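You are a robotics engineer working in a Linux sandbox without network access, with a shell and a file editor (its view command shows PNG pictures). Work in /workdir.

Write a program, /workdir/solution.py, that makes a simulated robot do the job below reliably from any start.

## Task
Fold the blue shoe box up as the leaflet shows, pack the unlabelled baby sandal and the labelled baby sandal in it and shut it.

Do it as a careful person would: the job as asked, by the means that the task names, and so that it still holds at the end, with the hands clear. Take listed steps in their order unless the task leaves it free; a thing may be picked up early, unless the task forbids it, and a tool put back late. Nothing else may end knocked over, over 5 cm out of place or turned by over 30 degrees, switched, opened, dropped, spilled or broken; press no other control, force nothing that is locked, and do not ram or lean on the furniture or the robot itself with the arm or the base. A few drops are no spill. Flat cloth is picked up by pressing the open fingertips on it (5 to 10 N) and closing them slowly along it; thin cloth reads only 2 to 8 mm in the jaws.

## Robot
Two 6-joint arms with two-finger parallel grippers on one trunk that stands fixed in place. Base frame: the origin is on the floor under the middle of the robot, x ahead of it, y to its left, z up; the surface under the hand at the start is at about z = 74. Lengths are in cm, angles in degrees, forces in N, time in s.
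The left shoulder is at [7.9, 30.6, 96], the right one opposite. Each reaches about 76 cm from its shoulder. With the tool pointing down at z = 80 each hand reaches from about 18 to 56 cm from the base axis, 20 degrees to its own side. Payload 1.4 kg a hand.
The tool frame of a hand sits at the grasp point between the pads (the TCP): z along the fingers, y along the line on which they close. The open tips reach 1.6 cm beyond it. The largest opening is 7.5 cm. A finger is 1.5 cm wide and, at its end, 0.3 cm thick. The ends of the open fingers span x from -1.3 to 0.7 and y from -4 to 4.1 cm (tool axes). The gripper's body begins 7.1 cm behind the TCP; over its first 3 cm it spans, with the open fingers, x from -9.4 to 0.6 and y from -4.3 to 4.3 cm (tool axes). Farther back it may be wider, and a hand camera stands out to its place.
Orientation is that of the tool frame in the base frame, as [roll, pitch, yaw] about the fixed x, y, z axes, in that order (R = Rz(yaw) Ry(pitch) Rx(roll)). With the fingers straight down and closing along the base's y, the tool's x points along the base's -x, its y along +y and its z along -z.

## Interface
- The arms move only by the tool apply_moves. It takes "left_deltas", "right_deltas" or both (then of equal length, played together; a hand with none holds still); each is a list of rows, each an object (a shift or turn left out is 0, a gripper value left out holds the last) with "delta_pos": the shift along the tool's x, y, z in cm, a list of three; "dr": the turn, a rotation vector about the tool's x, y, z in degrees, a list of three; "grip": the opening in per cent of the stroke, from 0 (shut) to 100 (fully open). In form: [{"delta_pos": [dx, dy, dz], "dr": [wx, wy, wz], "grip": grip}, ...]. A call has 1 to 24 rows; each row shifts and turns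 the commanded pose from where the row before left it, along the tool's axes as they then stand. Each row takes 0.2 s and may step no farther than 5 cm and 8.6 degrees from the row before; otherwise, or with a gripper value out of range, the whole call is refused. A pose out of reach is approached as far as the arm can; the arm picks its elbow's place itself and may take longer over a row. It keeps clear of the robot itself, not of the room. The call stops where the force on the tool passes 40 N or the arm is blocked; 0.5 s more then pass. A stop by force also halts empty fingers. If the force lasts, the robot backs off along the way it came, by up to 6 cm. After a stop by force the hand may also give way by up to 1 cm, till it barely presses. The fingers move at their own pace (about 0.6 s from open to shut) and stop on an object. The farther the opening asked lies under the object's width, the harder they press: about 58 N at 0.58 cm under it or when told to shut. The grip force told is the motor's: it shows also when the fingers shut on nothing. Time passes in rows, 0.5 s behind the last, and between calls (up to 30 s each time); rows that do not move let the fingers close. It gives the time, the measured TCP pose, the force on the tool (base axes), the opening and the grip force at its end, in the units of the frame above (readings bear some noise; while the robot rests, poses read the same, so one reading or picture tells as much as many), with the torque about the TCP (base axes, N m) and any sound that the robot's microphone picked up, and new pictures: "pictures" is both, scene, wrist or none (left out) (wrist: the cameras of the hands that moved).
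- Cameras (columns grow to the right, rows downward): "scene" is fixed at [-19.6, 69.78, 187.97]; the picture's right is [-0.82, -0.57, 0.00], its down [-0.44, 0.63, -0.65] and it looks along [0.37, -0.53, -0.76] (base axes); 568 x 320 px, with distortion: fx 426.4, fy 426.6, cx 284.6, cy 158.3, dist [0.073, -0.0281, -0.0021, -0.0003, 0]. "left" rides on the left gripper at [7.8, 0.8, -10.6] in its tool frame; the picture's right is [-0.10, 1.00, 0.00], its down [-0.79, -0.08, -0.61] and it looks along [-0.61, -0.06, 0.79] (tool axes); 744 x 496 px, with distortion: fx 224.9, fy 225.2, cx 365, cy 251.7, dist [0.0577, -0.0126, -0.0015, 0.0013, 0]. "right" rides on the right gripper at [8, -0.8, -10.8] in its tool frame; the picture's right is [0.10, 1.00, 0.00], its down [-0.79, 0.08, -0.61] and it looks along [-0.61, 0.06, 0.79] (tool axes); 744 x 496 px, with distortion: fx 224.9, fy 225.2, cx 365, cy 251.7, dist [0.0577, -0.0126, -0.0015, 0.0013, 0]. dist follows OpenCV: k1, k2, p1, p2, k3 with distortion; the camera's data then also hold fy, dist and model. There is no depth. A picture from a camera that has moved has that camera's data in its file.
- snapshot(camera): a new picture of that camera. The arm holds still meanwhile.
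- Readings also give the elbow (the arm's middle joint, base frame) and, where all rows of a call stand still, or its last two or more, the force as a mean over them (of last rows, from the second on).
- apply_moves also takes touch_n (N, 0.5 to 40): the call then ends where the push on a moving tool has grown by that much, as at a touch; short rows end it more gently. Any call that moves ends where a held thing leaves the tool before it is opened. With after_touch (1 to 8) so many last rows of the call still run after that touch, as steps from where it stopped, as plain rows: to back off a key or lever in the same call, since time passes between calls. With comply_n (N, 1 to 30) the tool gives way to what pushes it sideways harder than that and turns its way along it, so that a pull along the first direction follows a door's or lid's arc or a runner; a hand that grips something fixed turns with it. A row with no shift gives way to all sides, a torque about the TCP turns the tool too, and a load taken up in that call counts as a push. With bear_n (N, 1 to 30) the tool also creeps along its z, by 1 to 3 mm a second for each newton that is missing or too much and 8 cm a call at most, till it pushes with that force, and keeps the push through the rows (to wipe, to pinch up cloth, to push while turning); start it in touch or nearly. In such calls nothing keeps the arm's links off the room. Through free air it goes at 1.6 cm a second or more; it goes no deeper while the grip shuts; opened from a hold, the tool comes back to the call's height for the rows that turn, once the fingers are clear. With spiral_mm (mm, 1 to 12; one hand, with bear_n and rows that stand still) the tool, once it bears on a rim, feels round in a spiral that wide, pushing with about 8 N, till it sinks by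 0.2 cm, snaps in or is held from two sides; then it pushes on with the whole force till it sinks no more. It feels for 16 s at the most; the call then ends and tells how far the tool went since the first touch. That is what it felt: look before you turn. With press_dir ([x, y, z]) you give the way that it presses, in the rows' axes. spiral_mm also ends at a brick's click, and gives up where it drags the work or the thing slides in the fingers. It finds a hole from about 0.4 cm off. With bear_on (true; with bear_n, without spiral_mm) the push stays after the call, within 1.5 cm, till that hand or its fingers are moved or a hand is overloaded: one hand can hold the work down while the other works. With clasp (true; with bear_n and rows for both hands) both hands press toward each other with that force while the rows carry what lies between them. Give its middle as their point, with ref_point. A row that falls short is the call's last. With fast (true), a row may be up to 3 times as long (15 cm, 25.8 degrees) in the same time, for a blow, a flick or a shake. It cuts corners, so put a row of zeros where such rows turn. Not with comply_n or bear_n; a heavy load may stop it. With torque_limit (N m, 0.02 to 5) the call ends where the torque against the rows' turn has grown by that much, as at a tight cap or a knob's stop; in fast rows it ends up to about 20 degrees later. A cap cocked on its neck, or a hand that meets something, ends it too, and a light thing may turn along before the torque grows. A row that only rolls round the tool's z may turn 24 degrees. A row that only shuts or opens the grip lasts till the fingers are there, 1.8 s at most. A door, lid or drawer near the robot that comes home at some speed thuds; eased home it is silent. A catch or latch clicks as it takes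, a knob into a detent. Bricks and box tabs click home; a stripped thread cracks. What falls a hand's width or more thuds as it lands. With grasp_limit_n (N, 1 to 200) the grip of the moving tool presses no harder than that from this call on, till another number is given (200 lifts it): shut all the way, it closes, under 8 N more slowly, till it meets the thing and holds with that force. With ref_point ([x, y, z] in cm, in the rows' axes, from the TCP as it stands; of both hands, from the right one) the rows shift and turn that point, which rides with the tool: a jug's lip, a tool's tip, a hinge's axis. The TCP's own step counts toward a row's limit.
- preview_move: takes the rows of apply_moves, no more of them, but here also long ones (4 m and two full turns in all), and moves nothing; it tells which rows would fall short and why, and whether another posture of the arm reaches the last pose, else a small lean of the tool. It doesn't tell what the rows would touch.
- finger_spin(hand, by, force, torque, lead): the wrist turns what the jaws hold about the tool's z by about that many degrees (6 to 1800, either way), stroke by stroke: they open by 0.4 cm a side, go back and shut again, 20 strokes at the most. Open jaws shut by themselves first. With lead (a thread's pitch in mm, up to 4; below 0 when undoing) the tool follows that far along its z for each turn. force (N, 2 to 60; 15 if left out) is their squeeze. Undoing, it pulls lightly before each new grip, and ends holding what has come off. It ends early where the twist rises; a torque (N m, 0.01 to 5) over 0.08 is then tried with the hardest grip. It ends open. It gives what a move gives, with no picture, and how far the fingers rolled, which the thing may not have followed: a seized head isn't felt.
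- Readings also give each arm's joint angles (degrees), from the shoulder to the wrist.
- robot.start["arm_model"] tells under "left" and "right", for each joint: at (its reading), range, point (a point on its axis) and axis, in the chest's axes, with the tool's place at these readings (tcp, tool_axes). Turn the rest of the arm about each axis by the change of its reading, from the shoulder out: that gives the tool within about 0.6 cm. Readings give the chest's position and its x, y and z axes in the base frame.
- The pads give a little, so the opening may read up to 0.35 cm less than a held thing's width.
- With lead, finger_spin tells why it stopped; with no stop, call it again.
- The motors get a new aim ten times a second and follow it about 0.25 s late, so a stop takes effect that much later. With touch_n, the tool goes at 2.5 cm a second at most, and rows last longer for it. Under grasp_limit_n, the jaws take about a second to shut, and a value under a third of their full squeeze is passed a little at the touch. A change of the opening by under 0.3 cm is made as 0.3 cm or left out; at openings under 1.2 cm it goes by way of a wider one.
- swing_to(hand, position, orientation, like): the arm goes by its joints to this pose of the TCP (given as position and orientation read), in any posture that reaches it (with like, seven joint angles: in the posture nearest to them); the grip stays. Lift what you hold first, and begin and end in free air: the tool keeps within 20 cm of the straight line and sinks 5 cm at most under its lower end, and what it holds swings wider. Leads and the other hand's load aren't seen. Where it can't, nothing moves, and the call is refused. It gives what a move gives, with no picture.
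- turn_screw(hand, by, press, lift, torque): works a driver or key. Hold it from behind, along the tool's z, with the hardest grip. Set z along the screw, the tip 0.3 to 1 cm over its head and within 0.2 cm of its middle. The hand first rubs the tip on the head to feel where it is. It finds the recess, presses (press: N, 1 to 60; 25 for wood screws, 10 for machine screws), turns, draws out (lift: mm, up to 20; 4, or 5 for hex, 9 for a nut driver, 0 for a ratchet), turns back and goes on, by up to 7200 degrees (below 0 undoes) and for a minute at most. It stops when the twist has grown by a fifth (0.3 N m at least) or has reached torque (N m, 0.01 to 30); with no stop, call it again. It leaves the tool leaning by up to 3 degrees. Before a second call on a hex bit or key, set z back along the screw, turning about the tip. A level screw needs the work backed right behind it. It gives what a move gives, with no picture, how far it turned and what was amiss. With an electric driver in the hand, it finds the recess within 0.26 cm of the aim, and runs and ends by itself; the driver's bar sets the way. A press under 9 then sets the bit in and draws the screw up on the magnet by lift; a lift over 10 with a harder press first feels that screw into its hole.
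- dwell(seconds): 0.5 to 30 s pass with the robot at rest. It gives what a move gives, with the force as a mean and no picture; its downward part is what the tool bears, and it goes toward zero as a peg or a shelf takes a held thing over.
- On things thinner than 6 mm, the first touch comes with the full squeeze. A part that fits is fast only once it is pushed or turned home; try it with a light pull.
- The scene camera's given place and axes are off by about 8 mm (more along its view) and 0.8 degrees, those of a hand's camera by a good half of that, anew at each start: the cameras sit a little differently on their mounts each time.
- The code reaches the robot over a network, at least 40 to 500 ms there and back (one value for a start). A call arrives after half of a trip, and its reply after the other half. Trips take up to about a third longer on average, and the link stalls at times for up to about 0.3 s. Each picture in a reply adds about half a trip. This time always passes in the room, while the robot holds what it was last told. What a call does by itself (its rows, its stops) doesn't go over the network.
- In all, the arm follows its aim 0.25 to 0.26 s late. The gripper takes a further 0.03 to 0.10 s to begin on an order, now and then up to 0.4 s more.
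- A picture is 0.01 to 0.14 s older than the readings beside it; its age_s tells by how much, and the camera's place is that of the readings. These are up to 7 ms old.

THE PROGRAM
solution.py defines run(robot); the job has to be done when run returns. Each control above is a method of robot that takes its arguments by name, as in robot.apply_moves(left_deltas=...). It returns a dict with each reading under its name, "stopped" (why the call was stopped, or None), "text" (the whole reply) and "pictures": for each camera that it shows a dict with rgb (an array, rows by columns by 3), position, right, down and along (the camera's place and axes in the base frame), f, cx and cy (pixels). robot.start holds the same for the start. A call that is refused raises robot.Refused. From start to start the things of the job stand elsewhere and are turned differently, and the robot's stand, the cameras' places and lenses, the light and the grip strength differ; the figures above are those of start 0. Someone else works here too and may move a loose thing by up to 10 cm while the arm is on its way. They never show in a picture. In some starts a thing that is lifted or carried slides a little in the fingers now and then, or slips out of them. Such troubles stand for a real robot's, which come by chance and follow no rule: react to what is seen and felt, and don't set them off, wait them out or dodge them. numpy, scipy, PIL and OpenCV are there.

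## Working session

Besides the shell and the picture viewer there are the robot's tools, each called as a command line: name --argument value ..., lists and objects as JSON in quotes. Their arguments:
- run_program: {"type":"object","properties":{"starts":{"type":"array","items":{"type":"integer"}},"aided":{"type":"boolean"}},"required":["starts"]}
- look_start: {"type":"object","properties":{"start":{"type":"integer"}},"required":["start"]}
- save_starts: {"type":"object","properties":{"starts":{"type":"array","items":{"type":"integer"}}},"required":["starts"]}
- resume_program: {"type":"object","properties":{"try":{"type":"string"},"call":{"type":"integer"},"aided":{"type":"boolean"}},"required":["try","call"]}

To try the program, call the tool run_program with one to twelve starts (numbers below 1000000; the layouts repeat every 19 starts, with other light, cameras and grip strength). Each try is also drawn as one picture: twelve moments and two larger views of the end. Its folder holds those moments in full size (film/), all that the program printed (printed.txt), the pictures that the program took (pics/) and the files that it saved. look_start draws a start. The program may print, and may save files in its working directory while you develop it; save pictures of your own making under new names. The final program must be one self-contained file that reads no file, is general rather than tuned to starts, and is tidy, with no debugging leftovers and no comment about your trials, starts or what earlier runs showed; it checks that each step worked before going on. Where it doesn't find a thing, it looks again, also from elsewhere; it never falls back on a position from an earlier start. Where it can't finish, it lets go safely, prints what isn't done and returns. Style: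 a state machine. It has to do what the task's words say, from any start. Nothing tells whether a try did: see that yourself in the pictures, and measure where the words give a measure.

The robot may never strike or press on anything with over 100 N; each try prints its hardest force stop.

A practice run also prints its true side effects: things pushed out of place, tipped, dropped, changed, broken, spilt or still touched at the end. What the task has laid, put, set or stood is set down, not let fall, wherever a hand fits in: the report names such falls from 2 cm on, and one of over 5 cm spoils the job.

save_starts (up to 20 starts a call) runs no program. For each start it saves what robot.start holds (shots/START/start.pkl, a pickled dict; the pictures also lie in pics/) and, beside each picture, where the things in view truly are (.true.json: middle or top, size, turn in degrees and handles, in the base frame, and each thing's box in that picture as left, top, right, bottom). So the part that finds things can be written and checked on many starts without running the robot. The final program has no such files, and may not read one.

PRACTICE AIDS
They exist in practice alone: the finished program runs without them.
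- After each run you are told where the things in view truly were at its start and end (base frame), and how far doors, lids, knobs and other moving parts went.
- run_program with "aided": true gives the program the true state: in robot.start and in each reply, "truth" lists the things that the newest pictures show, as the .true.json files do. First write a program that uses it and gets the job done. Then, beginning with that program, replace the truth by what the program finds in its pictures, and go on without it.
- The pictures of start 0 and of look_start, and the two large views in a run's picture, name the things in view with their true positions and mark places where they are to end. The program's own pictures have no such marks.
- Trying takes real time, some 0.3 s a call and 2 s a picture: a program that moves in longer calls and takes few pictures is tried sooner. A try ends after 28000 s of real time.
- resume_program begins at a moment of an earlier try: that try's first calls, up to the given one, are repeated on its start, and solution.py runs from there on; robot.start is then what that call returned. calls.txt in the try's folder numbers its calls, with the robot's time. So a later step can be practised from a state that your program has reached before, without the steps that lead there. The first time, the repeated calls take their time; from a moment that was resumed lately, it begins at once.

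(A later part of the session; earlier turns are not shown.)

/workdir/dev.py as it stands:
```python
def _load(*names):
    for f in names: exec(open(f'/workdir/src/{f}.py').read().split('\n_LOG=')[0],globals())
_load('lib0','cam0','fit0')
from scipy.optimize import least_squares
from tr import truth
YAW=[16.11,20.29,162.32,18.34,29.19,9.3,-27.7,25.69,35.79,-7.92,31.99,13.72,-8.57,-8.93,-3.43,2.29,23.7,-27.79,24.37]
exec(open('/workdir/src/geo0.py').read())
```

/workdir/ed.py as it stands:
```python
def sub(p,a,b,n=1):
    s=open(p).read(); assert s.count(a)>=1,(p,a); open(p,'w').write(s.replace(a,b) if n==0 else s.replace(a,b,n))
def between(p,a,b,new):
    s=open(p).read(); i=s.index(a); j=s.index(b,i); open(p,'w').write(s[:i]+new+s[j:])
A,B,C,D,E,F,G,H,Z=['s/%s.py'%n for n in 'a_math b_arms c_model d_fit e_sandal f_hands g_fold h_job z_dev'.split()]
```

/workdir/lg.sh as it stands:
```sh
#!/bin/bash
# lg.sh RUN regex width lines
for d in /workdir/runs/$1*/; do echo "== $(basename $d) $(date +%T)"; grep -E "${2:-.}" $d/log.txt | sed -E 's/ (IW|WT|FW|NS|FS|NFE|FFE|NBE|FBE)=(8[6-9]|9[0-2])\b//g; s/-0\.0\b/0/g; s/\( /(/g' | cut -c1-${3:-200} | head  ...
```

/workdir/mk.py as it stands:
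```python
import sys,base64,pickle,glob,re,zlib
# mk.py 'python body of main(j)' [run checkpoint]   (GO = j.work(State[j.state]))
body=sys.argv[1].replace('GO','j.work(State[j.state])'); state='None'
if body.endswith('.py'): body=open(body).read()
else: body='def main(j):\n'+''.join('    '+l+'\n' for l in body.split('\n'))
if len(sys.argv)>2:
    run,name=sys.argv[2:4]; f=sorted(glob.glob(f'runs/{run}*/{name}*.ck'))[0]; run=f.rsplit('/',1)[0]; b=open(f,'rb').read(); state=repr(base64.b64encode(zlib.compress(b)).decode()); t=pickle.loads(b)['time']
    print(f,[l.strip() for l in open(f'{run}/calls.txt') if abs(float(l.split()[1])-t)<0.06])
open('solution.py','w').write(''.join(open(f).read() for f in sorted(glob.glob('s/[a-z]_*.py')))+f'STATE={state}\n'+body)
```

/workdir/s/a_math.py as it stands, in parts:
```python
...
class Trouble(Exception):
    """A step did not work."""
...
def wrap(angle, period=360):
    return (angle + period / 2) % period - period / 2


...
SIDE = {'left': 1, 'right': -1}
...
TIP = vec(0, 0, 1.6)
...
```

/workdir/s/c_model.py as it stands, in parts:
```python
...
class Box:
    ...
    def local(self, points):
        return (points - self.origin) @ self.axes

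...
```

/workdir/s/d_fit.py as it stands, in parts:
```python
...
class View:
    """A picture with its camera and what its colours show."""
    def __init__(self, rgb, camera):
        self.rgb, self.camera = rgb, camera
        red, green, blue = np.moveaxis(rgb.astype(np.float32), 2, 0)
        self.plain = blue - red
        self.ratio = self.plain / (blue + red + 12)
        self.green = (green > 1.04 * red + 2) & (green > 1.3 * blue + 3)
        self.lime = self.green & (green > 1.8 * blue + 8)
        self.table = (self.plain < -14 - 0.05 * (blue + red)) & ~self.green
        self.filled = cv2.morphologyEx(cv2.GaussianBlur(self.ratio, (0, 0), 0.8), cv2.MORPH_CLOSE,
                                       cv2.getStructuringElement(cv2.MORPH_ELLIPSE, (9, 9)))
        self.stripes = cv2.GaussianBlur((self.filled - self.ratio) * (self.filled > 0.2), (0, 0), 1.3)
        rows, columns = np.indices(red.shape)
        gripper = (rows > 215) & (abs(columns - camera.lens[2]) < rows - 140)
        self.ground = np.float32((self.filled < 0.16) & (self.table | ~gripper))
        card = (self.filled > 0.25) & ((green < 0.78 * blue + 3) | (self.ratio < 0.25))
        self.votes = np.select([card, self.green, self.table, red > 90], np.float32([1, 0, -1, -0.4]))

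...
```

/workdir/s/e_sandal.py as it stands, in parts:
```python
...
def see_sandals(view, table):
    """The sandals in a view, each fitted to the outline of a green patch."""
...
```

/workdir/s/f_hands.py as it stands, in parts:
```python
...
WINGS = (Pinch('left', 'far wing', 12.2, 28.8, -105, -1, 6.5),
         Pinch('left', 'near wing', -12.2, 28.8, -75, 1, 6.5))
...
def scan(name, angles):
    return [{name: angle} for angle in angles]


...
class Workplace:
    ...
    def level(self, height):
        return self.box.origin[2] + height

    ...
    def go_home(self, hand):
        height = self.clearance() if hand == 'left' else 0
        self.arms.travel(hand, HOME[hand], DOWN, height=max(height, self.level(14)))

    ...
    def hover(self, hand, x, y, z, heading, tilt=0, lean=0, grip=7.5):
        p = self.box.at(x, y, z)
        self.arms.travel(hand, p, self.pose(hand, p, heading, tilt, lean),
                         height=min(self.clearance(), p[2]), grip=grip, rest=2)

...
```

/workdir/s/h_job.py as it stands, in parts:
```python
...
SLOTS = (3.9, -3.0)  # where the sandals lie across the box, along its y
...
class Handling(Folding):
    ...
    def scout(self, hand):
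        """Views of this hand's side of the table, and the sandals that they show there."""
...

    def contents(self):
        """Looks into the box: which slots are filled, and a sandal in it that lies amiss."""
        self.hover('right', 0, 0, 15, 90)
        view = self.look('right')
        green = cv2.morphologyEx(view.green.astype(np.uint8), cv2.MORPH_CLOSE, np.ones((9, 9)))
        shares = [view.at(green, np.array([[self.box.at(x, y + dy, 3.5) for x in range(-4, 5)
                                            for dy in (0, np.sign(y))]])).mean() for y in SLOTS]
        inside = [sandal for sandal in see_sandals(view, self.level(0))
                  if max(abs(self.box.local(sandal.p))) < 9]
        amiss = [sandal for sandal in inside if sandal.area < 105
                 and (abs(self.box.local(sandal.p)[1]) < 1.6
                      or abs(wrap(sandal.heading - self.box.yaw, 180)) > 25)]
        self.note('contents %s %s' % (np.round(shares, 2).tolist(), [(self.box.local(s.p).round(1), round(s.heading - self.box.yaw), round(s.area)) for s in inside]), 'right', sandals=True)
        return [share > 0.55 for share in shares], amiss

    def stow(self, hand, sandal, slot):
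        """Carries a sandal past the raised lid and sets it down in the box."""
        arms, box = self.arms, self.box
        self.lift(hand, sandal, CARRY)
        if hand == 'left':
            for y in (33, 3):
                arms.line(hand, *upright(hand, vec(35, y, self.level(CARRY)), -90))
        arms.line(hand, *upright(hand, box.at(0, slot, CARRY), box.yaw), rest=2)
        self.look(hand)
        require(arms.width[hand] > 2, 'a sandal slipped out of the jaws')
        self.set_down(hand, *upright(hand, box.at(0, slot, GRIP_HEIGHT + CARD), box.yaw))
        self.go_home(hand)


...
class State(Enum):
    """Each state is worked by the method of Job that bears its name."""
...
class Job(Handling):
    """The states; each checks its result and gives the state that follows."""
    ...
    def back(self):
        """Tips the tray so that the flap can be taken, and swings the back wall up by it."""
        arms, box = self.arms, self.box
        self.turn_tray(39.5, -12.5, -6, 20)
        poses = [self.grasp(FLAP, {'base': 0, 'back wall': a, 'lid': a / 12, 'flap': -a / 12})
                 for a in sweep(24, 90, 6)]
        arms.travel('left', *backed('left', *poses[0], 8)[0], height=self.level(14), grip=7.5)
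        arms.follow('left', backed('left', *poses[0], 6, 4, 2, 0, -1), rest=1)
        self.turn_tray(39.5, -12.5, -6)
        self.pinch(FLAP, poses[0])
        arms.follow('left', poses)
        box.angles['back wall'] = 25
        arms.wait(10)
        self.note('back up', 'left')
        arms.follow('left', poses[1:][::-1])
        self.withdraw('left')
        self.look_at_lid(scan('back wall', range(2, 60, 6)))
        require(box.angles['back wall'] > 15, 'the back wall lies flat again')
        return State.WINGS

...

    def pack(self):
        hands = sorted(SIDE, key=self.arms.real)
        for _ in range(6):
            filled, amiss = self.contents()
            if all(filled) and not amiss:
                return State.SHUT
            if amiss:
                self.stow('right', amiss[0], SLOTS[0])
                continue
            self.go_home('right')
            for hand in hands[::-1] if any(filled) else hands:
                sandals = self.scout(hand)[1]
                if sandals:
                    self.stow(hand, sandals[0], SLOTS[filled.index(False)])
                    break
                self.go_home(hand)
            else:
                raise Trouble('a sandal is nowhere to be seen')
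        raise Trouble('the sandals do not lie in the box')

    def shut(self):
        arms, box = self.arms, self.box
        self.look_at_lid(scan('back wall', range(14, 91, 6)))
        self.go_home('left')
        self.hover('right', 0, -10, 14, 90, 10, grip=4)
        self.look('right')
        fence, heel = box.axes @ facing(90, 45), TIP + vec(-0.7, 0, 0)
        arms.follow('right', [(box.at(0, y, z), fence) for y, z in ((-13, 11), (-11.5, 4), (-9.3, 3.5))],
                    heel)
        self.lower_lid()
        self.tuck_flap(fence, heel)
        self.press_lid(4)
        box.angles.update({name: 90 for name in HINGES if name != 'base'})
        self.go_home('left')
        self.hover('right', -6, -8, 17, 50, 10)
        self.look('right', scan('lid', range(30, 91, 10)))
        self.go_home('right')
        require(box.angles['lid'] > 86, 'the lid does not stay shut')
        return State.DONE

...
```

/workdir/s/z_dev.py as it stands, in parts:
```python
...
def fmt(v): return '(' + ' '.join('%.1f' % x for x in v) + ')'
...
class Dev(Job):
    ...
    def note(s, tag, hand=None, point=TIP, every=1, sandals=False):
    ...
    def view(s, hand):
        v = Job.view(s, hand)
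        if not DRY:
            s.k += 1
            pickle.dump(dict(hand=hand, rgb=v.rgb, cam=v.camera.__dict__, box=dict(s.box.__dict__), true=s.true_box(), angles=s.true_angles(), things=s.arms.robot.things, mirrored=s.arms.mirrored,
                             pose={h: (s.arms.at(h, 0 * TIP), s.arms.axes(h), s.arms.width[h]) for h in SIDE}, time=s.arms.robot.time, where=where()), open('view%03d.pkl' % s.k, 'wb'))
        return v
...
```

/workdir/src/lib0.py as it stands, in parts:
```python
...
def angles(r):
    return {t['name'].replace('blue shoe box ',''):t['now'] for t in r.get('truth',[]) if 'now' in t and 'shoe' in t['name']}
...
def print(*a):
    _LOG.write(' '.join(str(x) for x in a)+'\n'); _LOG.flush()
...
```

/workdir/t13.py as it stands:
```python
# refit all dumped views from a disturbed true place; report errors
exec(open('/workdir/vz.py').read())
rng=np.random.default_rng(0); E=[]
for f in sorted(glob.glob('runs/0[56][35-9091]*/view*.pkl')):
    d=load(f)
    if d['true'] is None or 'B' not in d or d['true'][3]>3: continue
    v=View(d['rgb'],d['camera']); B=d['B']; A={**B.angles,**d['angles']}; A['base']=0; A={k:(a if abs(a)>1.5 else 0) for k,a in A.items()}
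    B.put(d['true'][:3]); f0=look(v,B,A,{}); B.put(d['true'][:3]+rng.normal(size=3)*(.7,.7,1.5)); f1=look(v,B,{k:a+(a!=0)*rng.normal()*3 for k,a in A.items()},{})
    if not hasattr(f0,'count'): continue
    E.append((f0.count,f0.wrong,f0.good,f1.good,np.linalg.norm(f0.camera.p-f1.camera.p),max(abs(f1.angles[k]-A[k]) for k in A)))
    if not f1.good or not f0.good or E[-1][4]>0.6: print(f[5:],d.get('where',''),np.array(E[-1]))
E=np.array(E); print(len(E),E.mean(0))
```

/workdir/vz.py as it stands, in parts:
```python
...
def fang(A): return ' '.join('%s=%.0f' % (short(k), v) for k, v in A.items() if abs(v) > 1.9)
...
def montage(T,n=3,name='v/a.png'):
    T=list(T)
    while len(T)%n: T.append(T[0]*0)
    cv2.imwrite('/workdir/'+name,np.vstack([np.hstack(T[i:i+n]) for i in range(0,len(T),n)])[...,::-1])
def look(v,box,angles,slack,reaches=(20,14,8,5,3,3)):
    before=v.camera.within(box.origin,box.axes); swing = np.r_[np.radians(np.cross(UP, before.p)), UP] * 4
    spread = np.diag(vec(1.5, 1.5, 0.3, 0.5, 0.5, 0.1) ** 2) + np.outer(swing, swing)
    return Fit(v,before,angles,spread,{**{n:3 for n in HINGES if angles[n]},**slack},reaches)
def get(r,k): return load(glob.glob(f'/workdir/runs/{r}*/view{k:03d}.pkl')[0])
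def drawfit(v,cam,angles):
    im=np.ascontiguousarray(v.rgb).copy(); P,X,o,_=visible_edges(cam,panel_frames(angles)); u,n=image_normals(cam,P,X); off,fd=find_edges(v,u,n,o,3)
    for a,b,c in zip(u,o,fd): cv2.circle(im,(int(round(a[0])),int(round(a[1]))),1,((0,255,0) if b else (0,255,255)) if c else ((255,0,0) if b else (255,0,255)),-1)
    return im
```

```bash
cd /workdir && ./lg.sh 071 . 180 150 | sed -n '17,200p'
```

```text
## roll 88 140 594.1 r (-1.1 -5.1 3.8) lag (0.1 0.1 -0.8) w 4.02 (38.3 -13.1 -3.0 0.0) WT=42 NS=85 FS=85
CHECKPOINT rolled13 595.8 
!! STOP 597.5 stopped in row 3 (right hand): the held thing left the tool; the commanded pose is now the measured one [] lock_front:1305<front:1671
!! KEY 597.5 stopped in row 3 (right hand) the held thing left the tool; the commanded pose is now the measured one lock_front:1305
## lock 601.3 r (-3.5 -7.9 3.4) lag (-1.9 -0.2 0.1) w 2.98 (38.3 -13.1 -3.0 0.0) IW=107 WT=43
!! STOP 603.3 stopped in row 3 (right hand): the held thing left the tool; the commanded pose is now the measured one [] lock_front:1305<front:1671
!! KEY 603.3 stopped in row 3 (right hand) the held thing left the tool; the commanded pose is now the measured one lock_front:1305
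## lock 607.8 r (-3.8 -8.7 2.0) lag (1.1 0.7 -3.7) w 1.34 (38.4 -13.2 -3.0 0.0) IW=118 WT=56
## lock 609.5 r (-3.8 -9.0 2.0) lag (1.0 1.0 -3.6) w 0.72 (38.4 -13.2 -3.0 0.0) IW=121 WT=58
## lock 611.1 r (-3.7 -8.9 1.9) lag (2.9 1.0 -5.7) w 0.72 (38.4 -13.2 -3.0 0.0) IW=121 WT=58
## lock 612.9 r (-3.4 -9.0 1.6) lag (2.6 1.0 -5.4) w 1.96 (38.4 -13.2 -3.0 0.0) IW=104 WT=71
## lock 614.7 r (-4.6 -7.9 2.6) lag (-0.8 -0.1 0.4) w 2.98 (38.4 -13.2 -3.0 0.0) IW=101 WT=55
## lock 617.2 r (-4.0 -7.9 3.3) lag (-1.3 -0.1 0.2) w 2.98 (38.4 -13.2 -3.0 0.0) IW=102 WT=49
!! STOP 619.0 stopped in row 2 (right hand): the held thing left the tool; the commanded pose is now the measured one [] lock_front:1305<front:1671
!! KEY 619.0 stopped in row 2 (right hand) the held thing left the tool; the commanded pose is now the measured one lock_front:1305
## lock 623.4 r (-4.2 -8.6 2.1) lag (1.5 0.6 -3.7) w 1.36 (38.4 -13.1 -3.0 0.0) IW=101 WT=72
## lock 625.0 r (-4.2 -8.9 2.0) lag (1.5 0.9 -3.7) w 0.74 (38.4 -13.1 -3.0 0.0) IW=109 WT=72
## lock 626.6 r (-4.1 -8.9 2.0) lag (3.3 1.0 -5.8) w 0.74 (38.4 -13.1 -3.0 0.0) IW=109 WT=72
!! KEY 628.4 heard click, click lock_front:1305
## lock 628.4 r (-3.7 -8.9 1.6) lag (2.9 1.0 -5.4) w 2.0 (38.4 -13.1 -3.0 0.0) IW=94
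## lock 630.1 r (-5.5 -8.1 2.9) lag (0.2 0.0 0.2) w 3.0 (38.4 -13.1 -3.0 0.0)
look 5 r 634.1 322/10 e0.7  IW=94 | dA NFE=-5 FFE=-10 NBE=5 box (38.8 -12.8 -1.9) err (0.4 0.3 1.1)
CHECKPOINT back14 643.2 
look 6 r 645.4 405/7 e0.8   | dA NBE=7 box (38.3 -12.7 -1.8) err (-0.1 0.4 1.2)
## turned 652.5 r (-0.1 -10.0 3.4) lag (-0.4 -1.0 -1.7) w 0.72 (39.3 -13.5 -6.0 19.0) IW=93 NBE=85
## turned 660.3 r (0 -8.6 3.5) lag (-0.3 -0.5 -1.5) w 0.72 (39.6 -12.8 -7.0 1.0) L=8 IW=93 NBE=85
## pinched 662.1 l (-3.1 34.0 11.5) lag (0.6 -0.4 0.1) w 0.16 (39.6 -12.8 -7.0 1.0) FL=-2 L=11 IW=93 NBE=85
## back up 676.2 l (-2.7 7.4 26.8) lag (0.2 -0.6 0.2) w 0.16 (39.7 -12.8 -7.0 0.0) FL=-9 L=24 IW=93 BW=78
look 7 l 684.5 322/21 e0.8  BW=32 | dA L=-6 BW=5 NBE=5 box (39.9 -12.1 -6.5) err (0.3 0.7 0.5)
CHECKPOINT wings15 684.5 
## turned 691.1 r (0.0 -9.8 3.6) lag (-0.1 -0.8 -2.5) w 0.72 (41.5 -17.7 21.0 19.0) L=6 IW=94 BW=26
look 8 l 693.7 366/66 e0.7   | dA L=-6 BW=6 NBE=5 box (41.7 -16.7 21.5) err (0.2 1.0 0.5)
## pinched 698.6 l (12.0 20.6 21.0) lag (0.2 -0.3 0.7) w 0.16 (41.5 -17.7 21.0 20.0) L=8 IW=94 BW=26
## bent 716.1 l (5.1 18.8 22.6) lag (-0.2 -0.2 0.4) w 0.16 (41.7 -17.6 20.0 20.0) L=10 IW=94 FWi=146 BW=24
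look 9 l 730.0 327/58 e0.8   | dA L=-8 BW=4 NBE=5 box (41.9 -16.7 23.1) err (0.4 1.0 2.1)
## pinched 734.8 l (-12.4 18.9 22.4) lag (0.2 -0.1 0.3) w 0.16 (41.5 -17.7 21.0 20.0) L=12 IW=94 FWi=87 BW=27
## bent 752.4 l (-4.7 16.9 23.2) lag (-0.2 0.2 0.8) w 0.16 (41.3 -17.7 22.0 20.0) L=11 NW=146 IW=94 FWi=87 BW=28
## turned 764.7 r (0.3 -8.7 3.5) lag (-0.5 -0.6 -1.4) w 0.72 (39.9 -13.2 -21.0 0.0) L=9 NW=87 IW=94 FWi=87 BW=27
look 10 l 767.0 343/17 e0.9  NW=85 FWi=84 | dA L=-8 IW=-4 BW=10 NBE=5 box (40.3 -12.2 -19.7) err (0.4 1.0 1.3)
CHECKPOINT flap16 767.0 
## turned 770.5 r (0.3 -8.7 3.5) lag (-0.5 -0.6 -1.4) w 0.72 (39.9 -13.1 -21.0 0.0) L=8 NW=87 IW=94 FWi=87 BW=27
look 11 l 775.4 279/84 e1.0   | dA L=-8 IW=-4 BW=5 NBE=5 box (38.7 -9.1 -20.8) err (-1.2 4.0 0.2)
## pinched 779.7 l (-3.1 32.0 14.5) lag (0.6 0 -0.1) w 0.12 (39.9 -13.1 -21.0 0.0) L=7 NW=87 IW=94 FWi=87 BW=27
## bent 790.2 l (-2.0 24.8 13.3) lag (-0.5 1.5 1.2) w 0.12 (40.4 -12.5 -23.0 2.0) FL=120 L=6 NW=87 IW=94 FWi=86 BW=27
look 12 l 797.1 319/25 e0.8  FL=45 | dA FL=-23 L=-7 IW=-4 BW=11 NBE=5 box (40.8 -11.7 -21.2) err (0.4 0.8 0.8)
## TROUBLE FLAP: the flap does not stay folded 797.1 (40.4 -12.5 -22.0 1.0) FL=68 L=7 NW=87 IW=94 FWi=86 BW=21
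   at require:23 < flap:1725 < work:1803
## turned 805.9 r (0.2 -8.1 3.5) lag (-0.4 -1.2 -1.4) w 0.72 (40.1 -12.6 -22.0 1.0) FL=68 L=7 NW=87 IW=94 FWi=86 BW=21
CHECKPOINT flap17 811.3 lost
look 13 r 814.6 275/23 e0.7  1.58(40.0 -12.0 -24.0) 1.53(42.0 -12.0 -18.0) 0.68(40.0 -12.0 72.0) | dA FL=-21 L=-7 IW=-4 WT=5 box (40.5 -12.3 -20.7) err (0.4 0.3 1.3)
look 14 r 823.3 369/23 e0.8   | dA FL=-23 L=-7 IW=-4 WT=5 NBE=5 box (40.0 -12.0 -20.6) err (-0.1 0.6 1.4)
## turned 829.5 r (0.4 -8.4 3.7) lag (-0.7 -0.9 -1.6) w 0.72 (40.1 -12.7 -22.0 0.0) FL=68 L=7 NW=87 IW=95 WT=85 FWi=86 BW=21
look 15 l 833.3 373/41 e0.8   | dA FL=-23 L=-7 IW=-5 WT=5 BW=5 NBE=5 box (40.0 -11.1 -20.4) err (-0.1 1.6 1.6)
## pinched 837.5 l (-2.4 32.0 13.5) lag (-0.1 -0.4 -0.1) w 0.16 (40.1 -12.8 -22.0 0.0) FL=48 L=7 NW=87 IW=95 WT=85 FWi=86 BW=21
## bent 846.0 l (-2.4 25.6 13.7) lag (-0.1 0.8 0.8) w 0.14 (40.1 -12.8 -22.0 1.0) FL=120 L=8 NW=87 IW=95 WT=85 FWi=86 BW=20
look 16 l 853.0 341/25 e0.9  FL=78 | dA FL=7 L=-8 IW=-5 WT=5 BW=5 NBE=5 box (40.7 -11.8 -21.2) err (0.6 1.0 0.8)
## turned 858.7 r (0.7 -8.9 3.7) lag (-0.7 -0.7 -1.5) w 0.72 (39.6 -10.0 -31.0 0.0) FL=71 L=8 NW=86 IW=95 WT=85 FWi=86 BW=20
CHECKPOINT pack18 861.6 
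look 17 r 865.8 248/8 e0.7   | dA FL=7 L=-8 IW=-6 WT=6 BW=6 NBE=5 box (39.6 -9.5 -30.3) err (0.1 0.1 1.7)
## contents [0.0, 0.0] [] 865.8 r (39.1 -9.1 15.4) lag (-0.2 0.0 -0.2) w 7.5 (39.5 -9.6 -32.0 0.0) U(31.0 37.4 2.6 12.0 0.0) L(40.3 -51.4 2.6 -1.0 0.0)
## sandal [29.6 38.3 74.1] 14 a71 877.1 l (34.6 38.7 12.4) lag (-0.1 0.3 0.2) w 7.5 (39.5 -9.6 -32.0 0.0) U(31.0 37.4 2.6 12.0 0.0) L(40.3 -51.4 2.6 -1.0 0.0)
## sandal [29.4 38.3 74.1] 15 a70 879.1 l (29.6 38.1 12.6) lag (-0.1 0.2 0.0) w 7.5 (39.5 -9.6 -32.0 0.0) U(31.0 37.4 2.6 12.0 0.0) L(40.3 -51.4 2.6 -1.0 0.0)
## around 882.9 l (29.5 38.2 2.1) lag (-0.2 0.1 -0.1) w 7.5 (39.5 -9.6 -32.0 0.0) U(31.0 37.4 2.6 12.0 0.0) L(40.3 -51.4 2.6 -1.0 0.0)
## lifted 886.7 l (29.4 38.2 10.4) lag (0 0.1 0.2) w 4.4 (39.5 -9.6 -32.0 0.0) U(31.0 37.3 10.9 12.0 0.0) L(40.3 -51.4 2.6 -1.0 0.0)
look 22 l 896.4 227/47 e0.9   | dA FL=7 L=-8 IW=-6 WT=6 NBE=5 box (39.7 -8.8 -30.1) err (0.2 0.8 1.9)
## down 899.9 l (41.7 -5.8 2.4) lag (-0.6 0.4 -1.0) w 4.4 (39.5 -9.6 -32.0 0.0) U(41.8 -6.6 2.9 -33.0 0.0) L(40.3 -51.4 2.6 -1.0 0.0)
look 23 r 911.0 233/8 e0.8   | dA FL=7 L=-8 IW=-6 WT=6 NBE=5 box (39.6 -9.5 -30.4) err (0.1 0.1 1.6)
## contents [1.0, 0.0] [(array([-0.1,  4.4,  0. ]), 172, 89)] 911.0 r (39.6 -8.8 15.2) lag (0.0 0.0 -0.1) w 7.5 (39.5 -9.6 -32.0 0.0) U(41.8 -6.6 2.9 -33.0 0.0) L(40.3 -51.4 2.6 -1
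## sandal [ 40.7 -51.   74.1] 183 a82 921.5 r (40.7 -51.0 12.3) lag (0.1 0.1 0.4) w 7.5 (39.5 -9.6 -32.0 0.0) U(41.8 -6.6 2.9 -33.0 0.0) L(40.3 -51.4 2.6 -1.0 0.0)
## around 925.3 r (40.7 -51.1 2.2) lag (-0.1 0.0 -0.3) w 7.5 (39.5 -9.6 -32.0 0.0) U(41.8 -6.6 2.9 -33.0 0.0) L(40.3 -51.4 2.6 -1.0 0.0)
## lifted 930.4 r (40.5 -51.0 10.1) lag (0.1 0.0 0.6) w 4.48 (39.5 -9.6 -32.0 0.0) U(41.8 -6.6 2.9 -33.0 0.0) L(40.4 -51.7 10.5 -1.0 1.0)
look 27 r 934.2 248/20 e0.8   | dA FL=7 L=-8 IW=-6 WT=6 NBE=5 box (39.3 -9.1 -30.5) err (-0.2 0.5 1.5)
## down 937.7 r (37.8 -11.8 2.1) lag (-0.1 -0.2 -0.4) w 4.48 (39.5 -9.6 -32.0 0.0) U(41.8 -6.6 2.9 -33.0 0.0) L(38.1 -12.7 2.9 -35.0 1.0)
look 28 r 947.5 244/4 e0.7   | dA FL=7 L=-8 IW=-6 WT=6 NBE=5 box (39.6 -9.5 -30.3) err (0.1 0.1 1.7)
## contents [0.9900000095367432, 0.5899999737739563] [(array([-0.2, -3.1,  0. ]), 180, 194)] 947.5 r (39.2 -9.2 15.2) lag (0.1 0.1 -0.1) w 7.48 (39.5 -9.6 -32.0 0.0) U(41.8 -6.6 2.
CHECKPOINT shut19 947.5 
look 29 l 950.8 352/20 e0.9  BW=25 | dA FL=7 L=-8 IW=-6 WT=6 BW=6 NBE=5 box (39.7 -8.5 -30.7) err (0.2 1.1 1.3)
look 30 r 956.5 222/23 e1.0   | dA FL=7 L=-8 IW=-6 WT=6 BW=6 NBE=5 box (39.3 -9.4 -30.6) err (-0.2 0.2 1.4)
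## lowered 970.0 l (-3.9 0.5 14.0) lag (-0.1 -1.0 -1.8) w 0.0 (39.1 -10.2 -31.0 0.0) FL=67 L=51 NW=87 IW=96 WT=83 FWi=87 BW=88
## tucked 976.2 r (0.0 -7.2 7.9) lag (0.4 1.0 0.7) w 3.98 (39.2 -10.0 -31.0 0.0) FL=111 L=78 NW=88 IW=96 WT=83 FWi=88 BW=87
## pressed 985.9 l (-4.0 -1.8 6.9) lag (-0.3 0.5 -1.3) w 0.0 (39.3 -9.8 -31.0 0.0) FL=88 L=92 NW=88 IW=96 WT=83 FWi=88 BW=88
look 31 r 994.0 414/27 e0.8  L=89 | dA IW=-6 WT=7 box (39.2 -9.4 -29.6) err (-0.1 0.4 1.4)
END 996.9 206 calls 1 troubles FL=88 L=92 NW=88 IW=96 WT=83 FWi=88 BW=88
```

View /workdir/runs/071_start15/film.png

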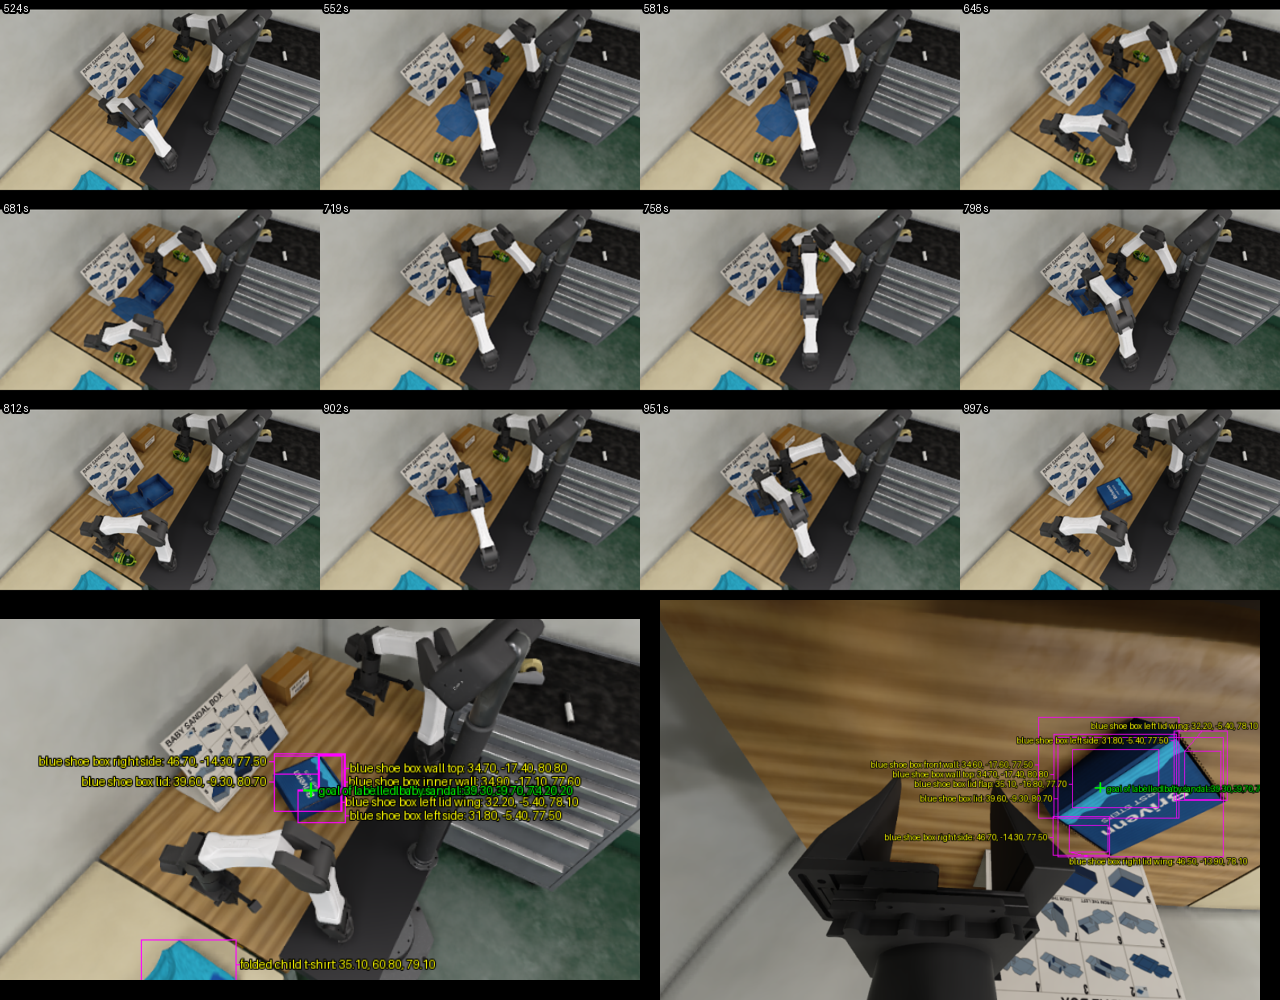

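```bash
cd /workdir && cat > rf.py <<'E'
import sys
exec(open('/workdir/vz.py').read())
exec(''.join(open(f).read() for f in sorted(glob.glob('/workdir/s/[f-h]_*.py'))))
class FakeArms:
    def __init__(s,d): s.d=d
    def at(s,hand,point=TIP): p,R,_=s.d['pose'][hand]; return p+R@point
class FakeCal: views=[1]
def job(d,**A):
    j=Job.__new__(Job); j.arms=FakeArms(d); j.calibration=FakeCal; j.box=d['B']; j.box.origin=j.box.origin.copy(); j.box.angles.update(A); j.held=j.tray=None
    j.view=lambda h: View(d['rgb'],d['camera'])
    def seen(hand,fit,angles,scans): j.last=fit
    j.seen=seen; j.note=lambda tag,*a,**k: print('  ',tag)
    return j
def relook(r,k,*scans,**A):
    d=get(r,k); j=job(d,**A)
    try: j.look(d['hand'],*scans)
    except Trouble: print('BAD')
    T=d['angles']; f=j.last
    print(r,k,d['where'][9:40],'%d/%d'%(f.count,f.wrong),'err',(j.box.place-d['true'][:3]).round(1),'dA',fang({n:j.box.angles[n]-T[n] for n in T if abs(j.box.angles[n]-T[n])>3 and n in ('lid','back wall','flap','near wing','far wing')}))
    return drawfit(j.view(0),f.camera,f.angles)
E
cat > t16.py <<'E'
exec(open('rf.py').read())
T=[]
L={'lid':7,'back wall':26}
relook('071',7,scan('back wall',range(2,60,6)),**L)
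for k in (8,9,11,15): T.append(relook('071',k,**L))
relook('071',10,*(scan(p.panel, range(0, 106, 15)) for p in WINGS),**L)
for k in (12,16): T.append(relook('071',k,scan('flap',range(0,106,15)),**L))
T.append(get('071',28)['rgb'])
T.append(relook('071',31,scan('lid', range(30, 91, 10))))
montage([cv2.resize(t,None,fx=.8,fy=.8,interpolation=cv2.INTER_AREA) for t in (T[2],T[4],T[6],T[7])],2)
E
python3 t16.py
```

```text
071 7 look_at_lid:1346<back:1696 322/18 err [0.3 0.6 0.4] dA 
071 8 take:1227<swing_by:1255 366/65 err [0.2 1.  0.5] dA BW=5
071 9 take:1227<swing_by:1255 325/22 err [0.9 0.5 1.6] dA 
071 11 take:1227<swing_by:1255 291/74 err [ 0.1 -0.2  0.8] dA 
071 15 take:1227<swing_by:1255 376/31 err [0.2 1.  1.3] dA FL=-23
071 10 look_at_lid:1346<wings:1711 338/16 err [0.3 0.9 1.1] dA FWi=-12
071 12 look_at_lid:1346<flap:1724 316/25 err [0.3 0.8 0.6] dA FL=-23
071 16 look_at_lid:1346<flap:1724 340/21 err [0.4 0.9 0.9] dA FL=3
071 31 shut:1766 414/27 err [-0.1  0.4  1.4] dA 
```

View /workdir/v/a.png

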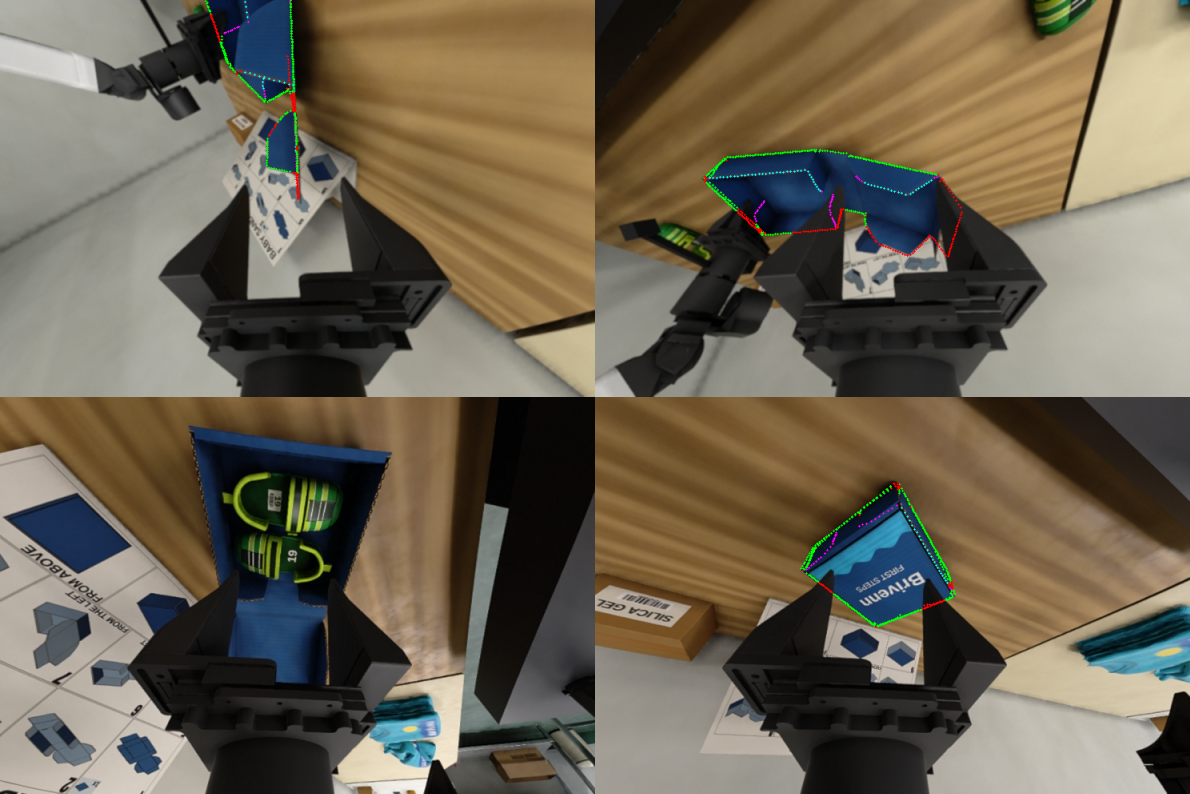

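```bash
cd /workdir && python3 - <<'E'
from ed import *
sub(D,"(self.filled < 0.16) & (self.table | ~gripper))","(self.filled < 0.16) & (self.table | ~gripper | (red > 105)))")
between(H,"    def contents(self):","    def stow(self",'''    def contents(self):
        """The sandals that lie in the box; two that touch show as one of twice the area."""
        self.hover('right', 0, 0, 15, 90)
        inside = [sandal for sandal in see_sandals(self.look('right'), self.level(0))
                  if max(abs(self.box.local(sandal.p))) < 9]
        self.note('contents %s' % [(fmt(self.box.local(s.p)), round(s.heading - self.box.yaw), round(s.area)) for s in inside], 'right', sandals=True)
        return inside

''')
between(H,"    def pack(self):","    def shut(self):",'''    def pack(self):
        hands, box = sorted(SIDE, key=self.arms.real), self.box
        for _ in range(6):
            inside = self.contents()
            if sum(sandal.area for sandal in inside) > 135:
                return State.SHUT
            across = box.local(inside[0].p)[1] if inside else 0
            if inside and (abs(across) < 1.6 or abs(wrap(inside[0].heading - box.yaw, 180)) > 25):
                self.stow('right', inside[0], SLOTS[0])
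                continue
            self.go_home('right')
            for hand in hands[::-1] if inside else hands:
                sandals = self.scout(hand)[1]
                if sandals:
                    self.stow(hand, sandals[0], SLOTS[int(across > 0)])
                    break
                self.go_home(hand)
            else:
                raise Trouble('a sandal is nowhere to be seen')
        raise Trouble('the sandals do not lie in the box')

''')
sub(H,"        box.angles['back wall'] = 25\n","        box.angles.update({'back wall': 25, 'lid': 7})\n")
sub('rf.py',"class FakeArms:","fmt=lambda v: '(' + ' '.join('%.1f' % x for x in v) + ')'\nclass FakeArms:")
E
python3 t16.py; python3 t13.py 2>&1 | tail -15
```

```text
071 7 look_at_lid:1346<back:1696 332/18 err [0.3 0.6 0.4] dA 
071 8 take:1227<swing_by:1255 366/65 err [0.2 1.  0.5] dA BW=5
071 9 take:1227<swing_by:1255 325/22 err [0.9 0.5 1.6] dA 
071 11 take:1227<swing_by:1255 295/72 err [ 0.1 -0.2  0.8] dA 
071 15 take:1227<swing_by:1255 414/30 err [0.3 0.8 1.1] dA FL=-23
071 10 look_at_lid:1346<wings:1711 363/15 err [0.3 0.9 1.1] dA FWi=5
071 12 look_at_lid:1346<flap:1724 353/31 err [0.4 0.7 0.4] dA 
071 16 look_at_lid:1346<flap:1724 363/22 err [0.5 0.9 0.6] dA 
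071 31 shut:1766 416/27 err [-0.1  0.4  1.4] dA 
053_start15/view034.pkl  [210.   26.    1.    0.    6.8  10.1]
055_start15/view039.pkl  [227.   25.    1.    1.    1.   15.4]
055_start15/view042.pkl  [176.   19.    1.    1.    0.6  12.8]
055_start15/view046.pkl  [170.   15.    1.    1.    0.9   6.9]
058_start15/view048.pkl  [134.   43.    1.    0.    0.3   6.6]
058_start15/view050.pkl  [130.   20.    1.    1.    1.1   7.1]
059_start15/view006.pkl lift:1424<lay_aside:1488<lay_out:1561 [27.  0.  0.  0.  0.  0.]
059_start3/view012.pkl scout:1404<lay_aside:1482<lay_out:1561 [106.    0.    1.    0.    0.3   0.1]
068_start15/view023.pkl look:957<look_at:1120<front:1636 [96.   0.   1.   0.   1.9  3.3]
156 [194.5  12.6   1.    1.    0.1   3.7]
```

View /workdir/v/a.png

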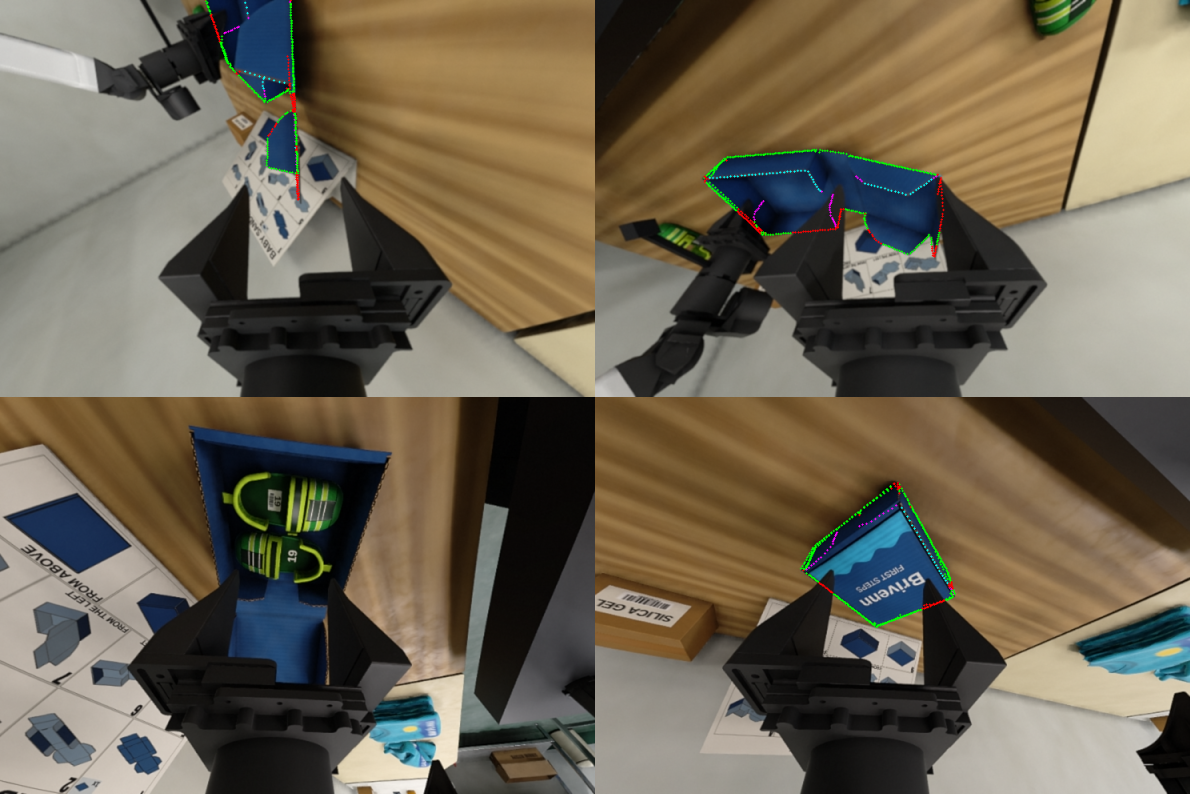

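```bash
cd /workdir && cp -r s s_071 && for k in 0 2 8 6; do python3 dry.py $k | grep -v card | tail -3; done; python3 mk.py 'j.limit=3; GO'
```

```text
   set down labelled baby sandal [ 37.5 -11.6  76.1]
The sandals are packed and the box is shut.
dry ok 145 calls 348 s
   set down labelled baby sandal [ 37.5 -11.6  76.1]
The sandals are packed and the box is shut.
dry ok 145 calls 349 s
   set down labelled baby sandal [ 37.5 -11.6  76.1]
The sandals are packed and the box is shut.
dry ok 145 calls 347 s
   set down labelled baby sandal [ 37.5 -11.6  76.1]
The sandals are packed and the box is shut.
dry ok 145 calls 348 s
```

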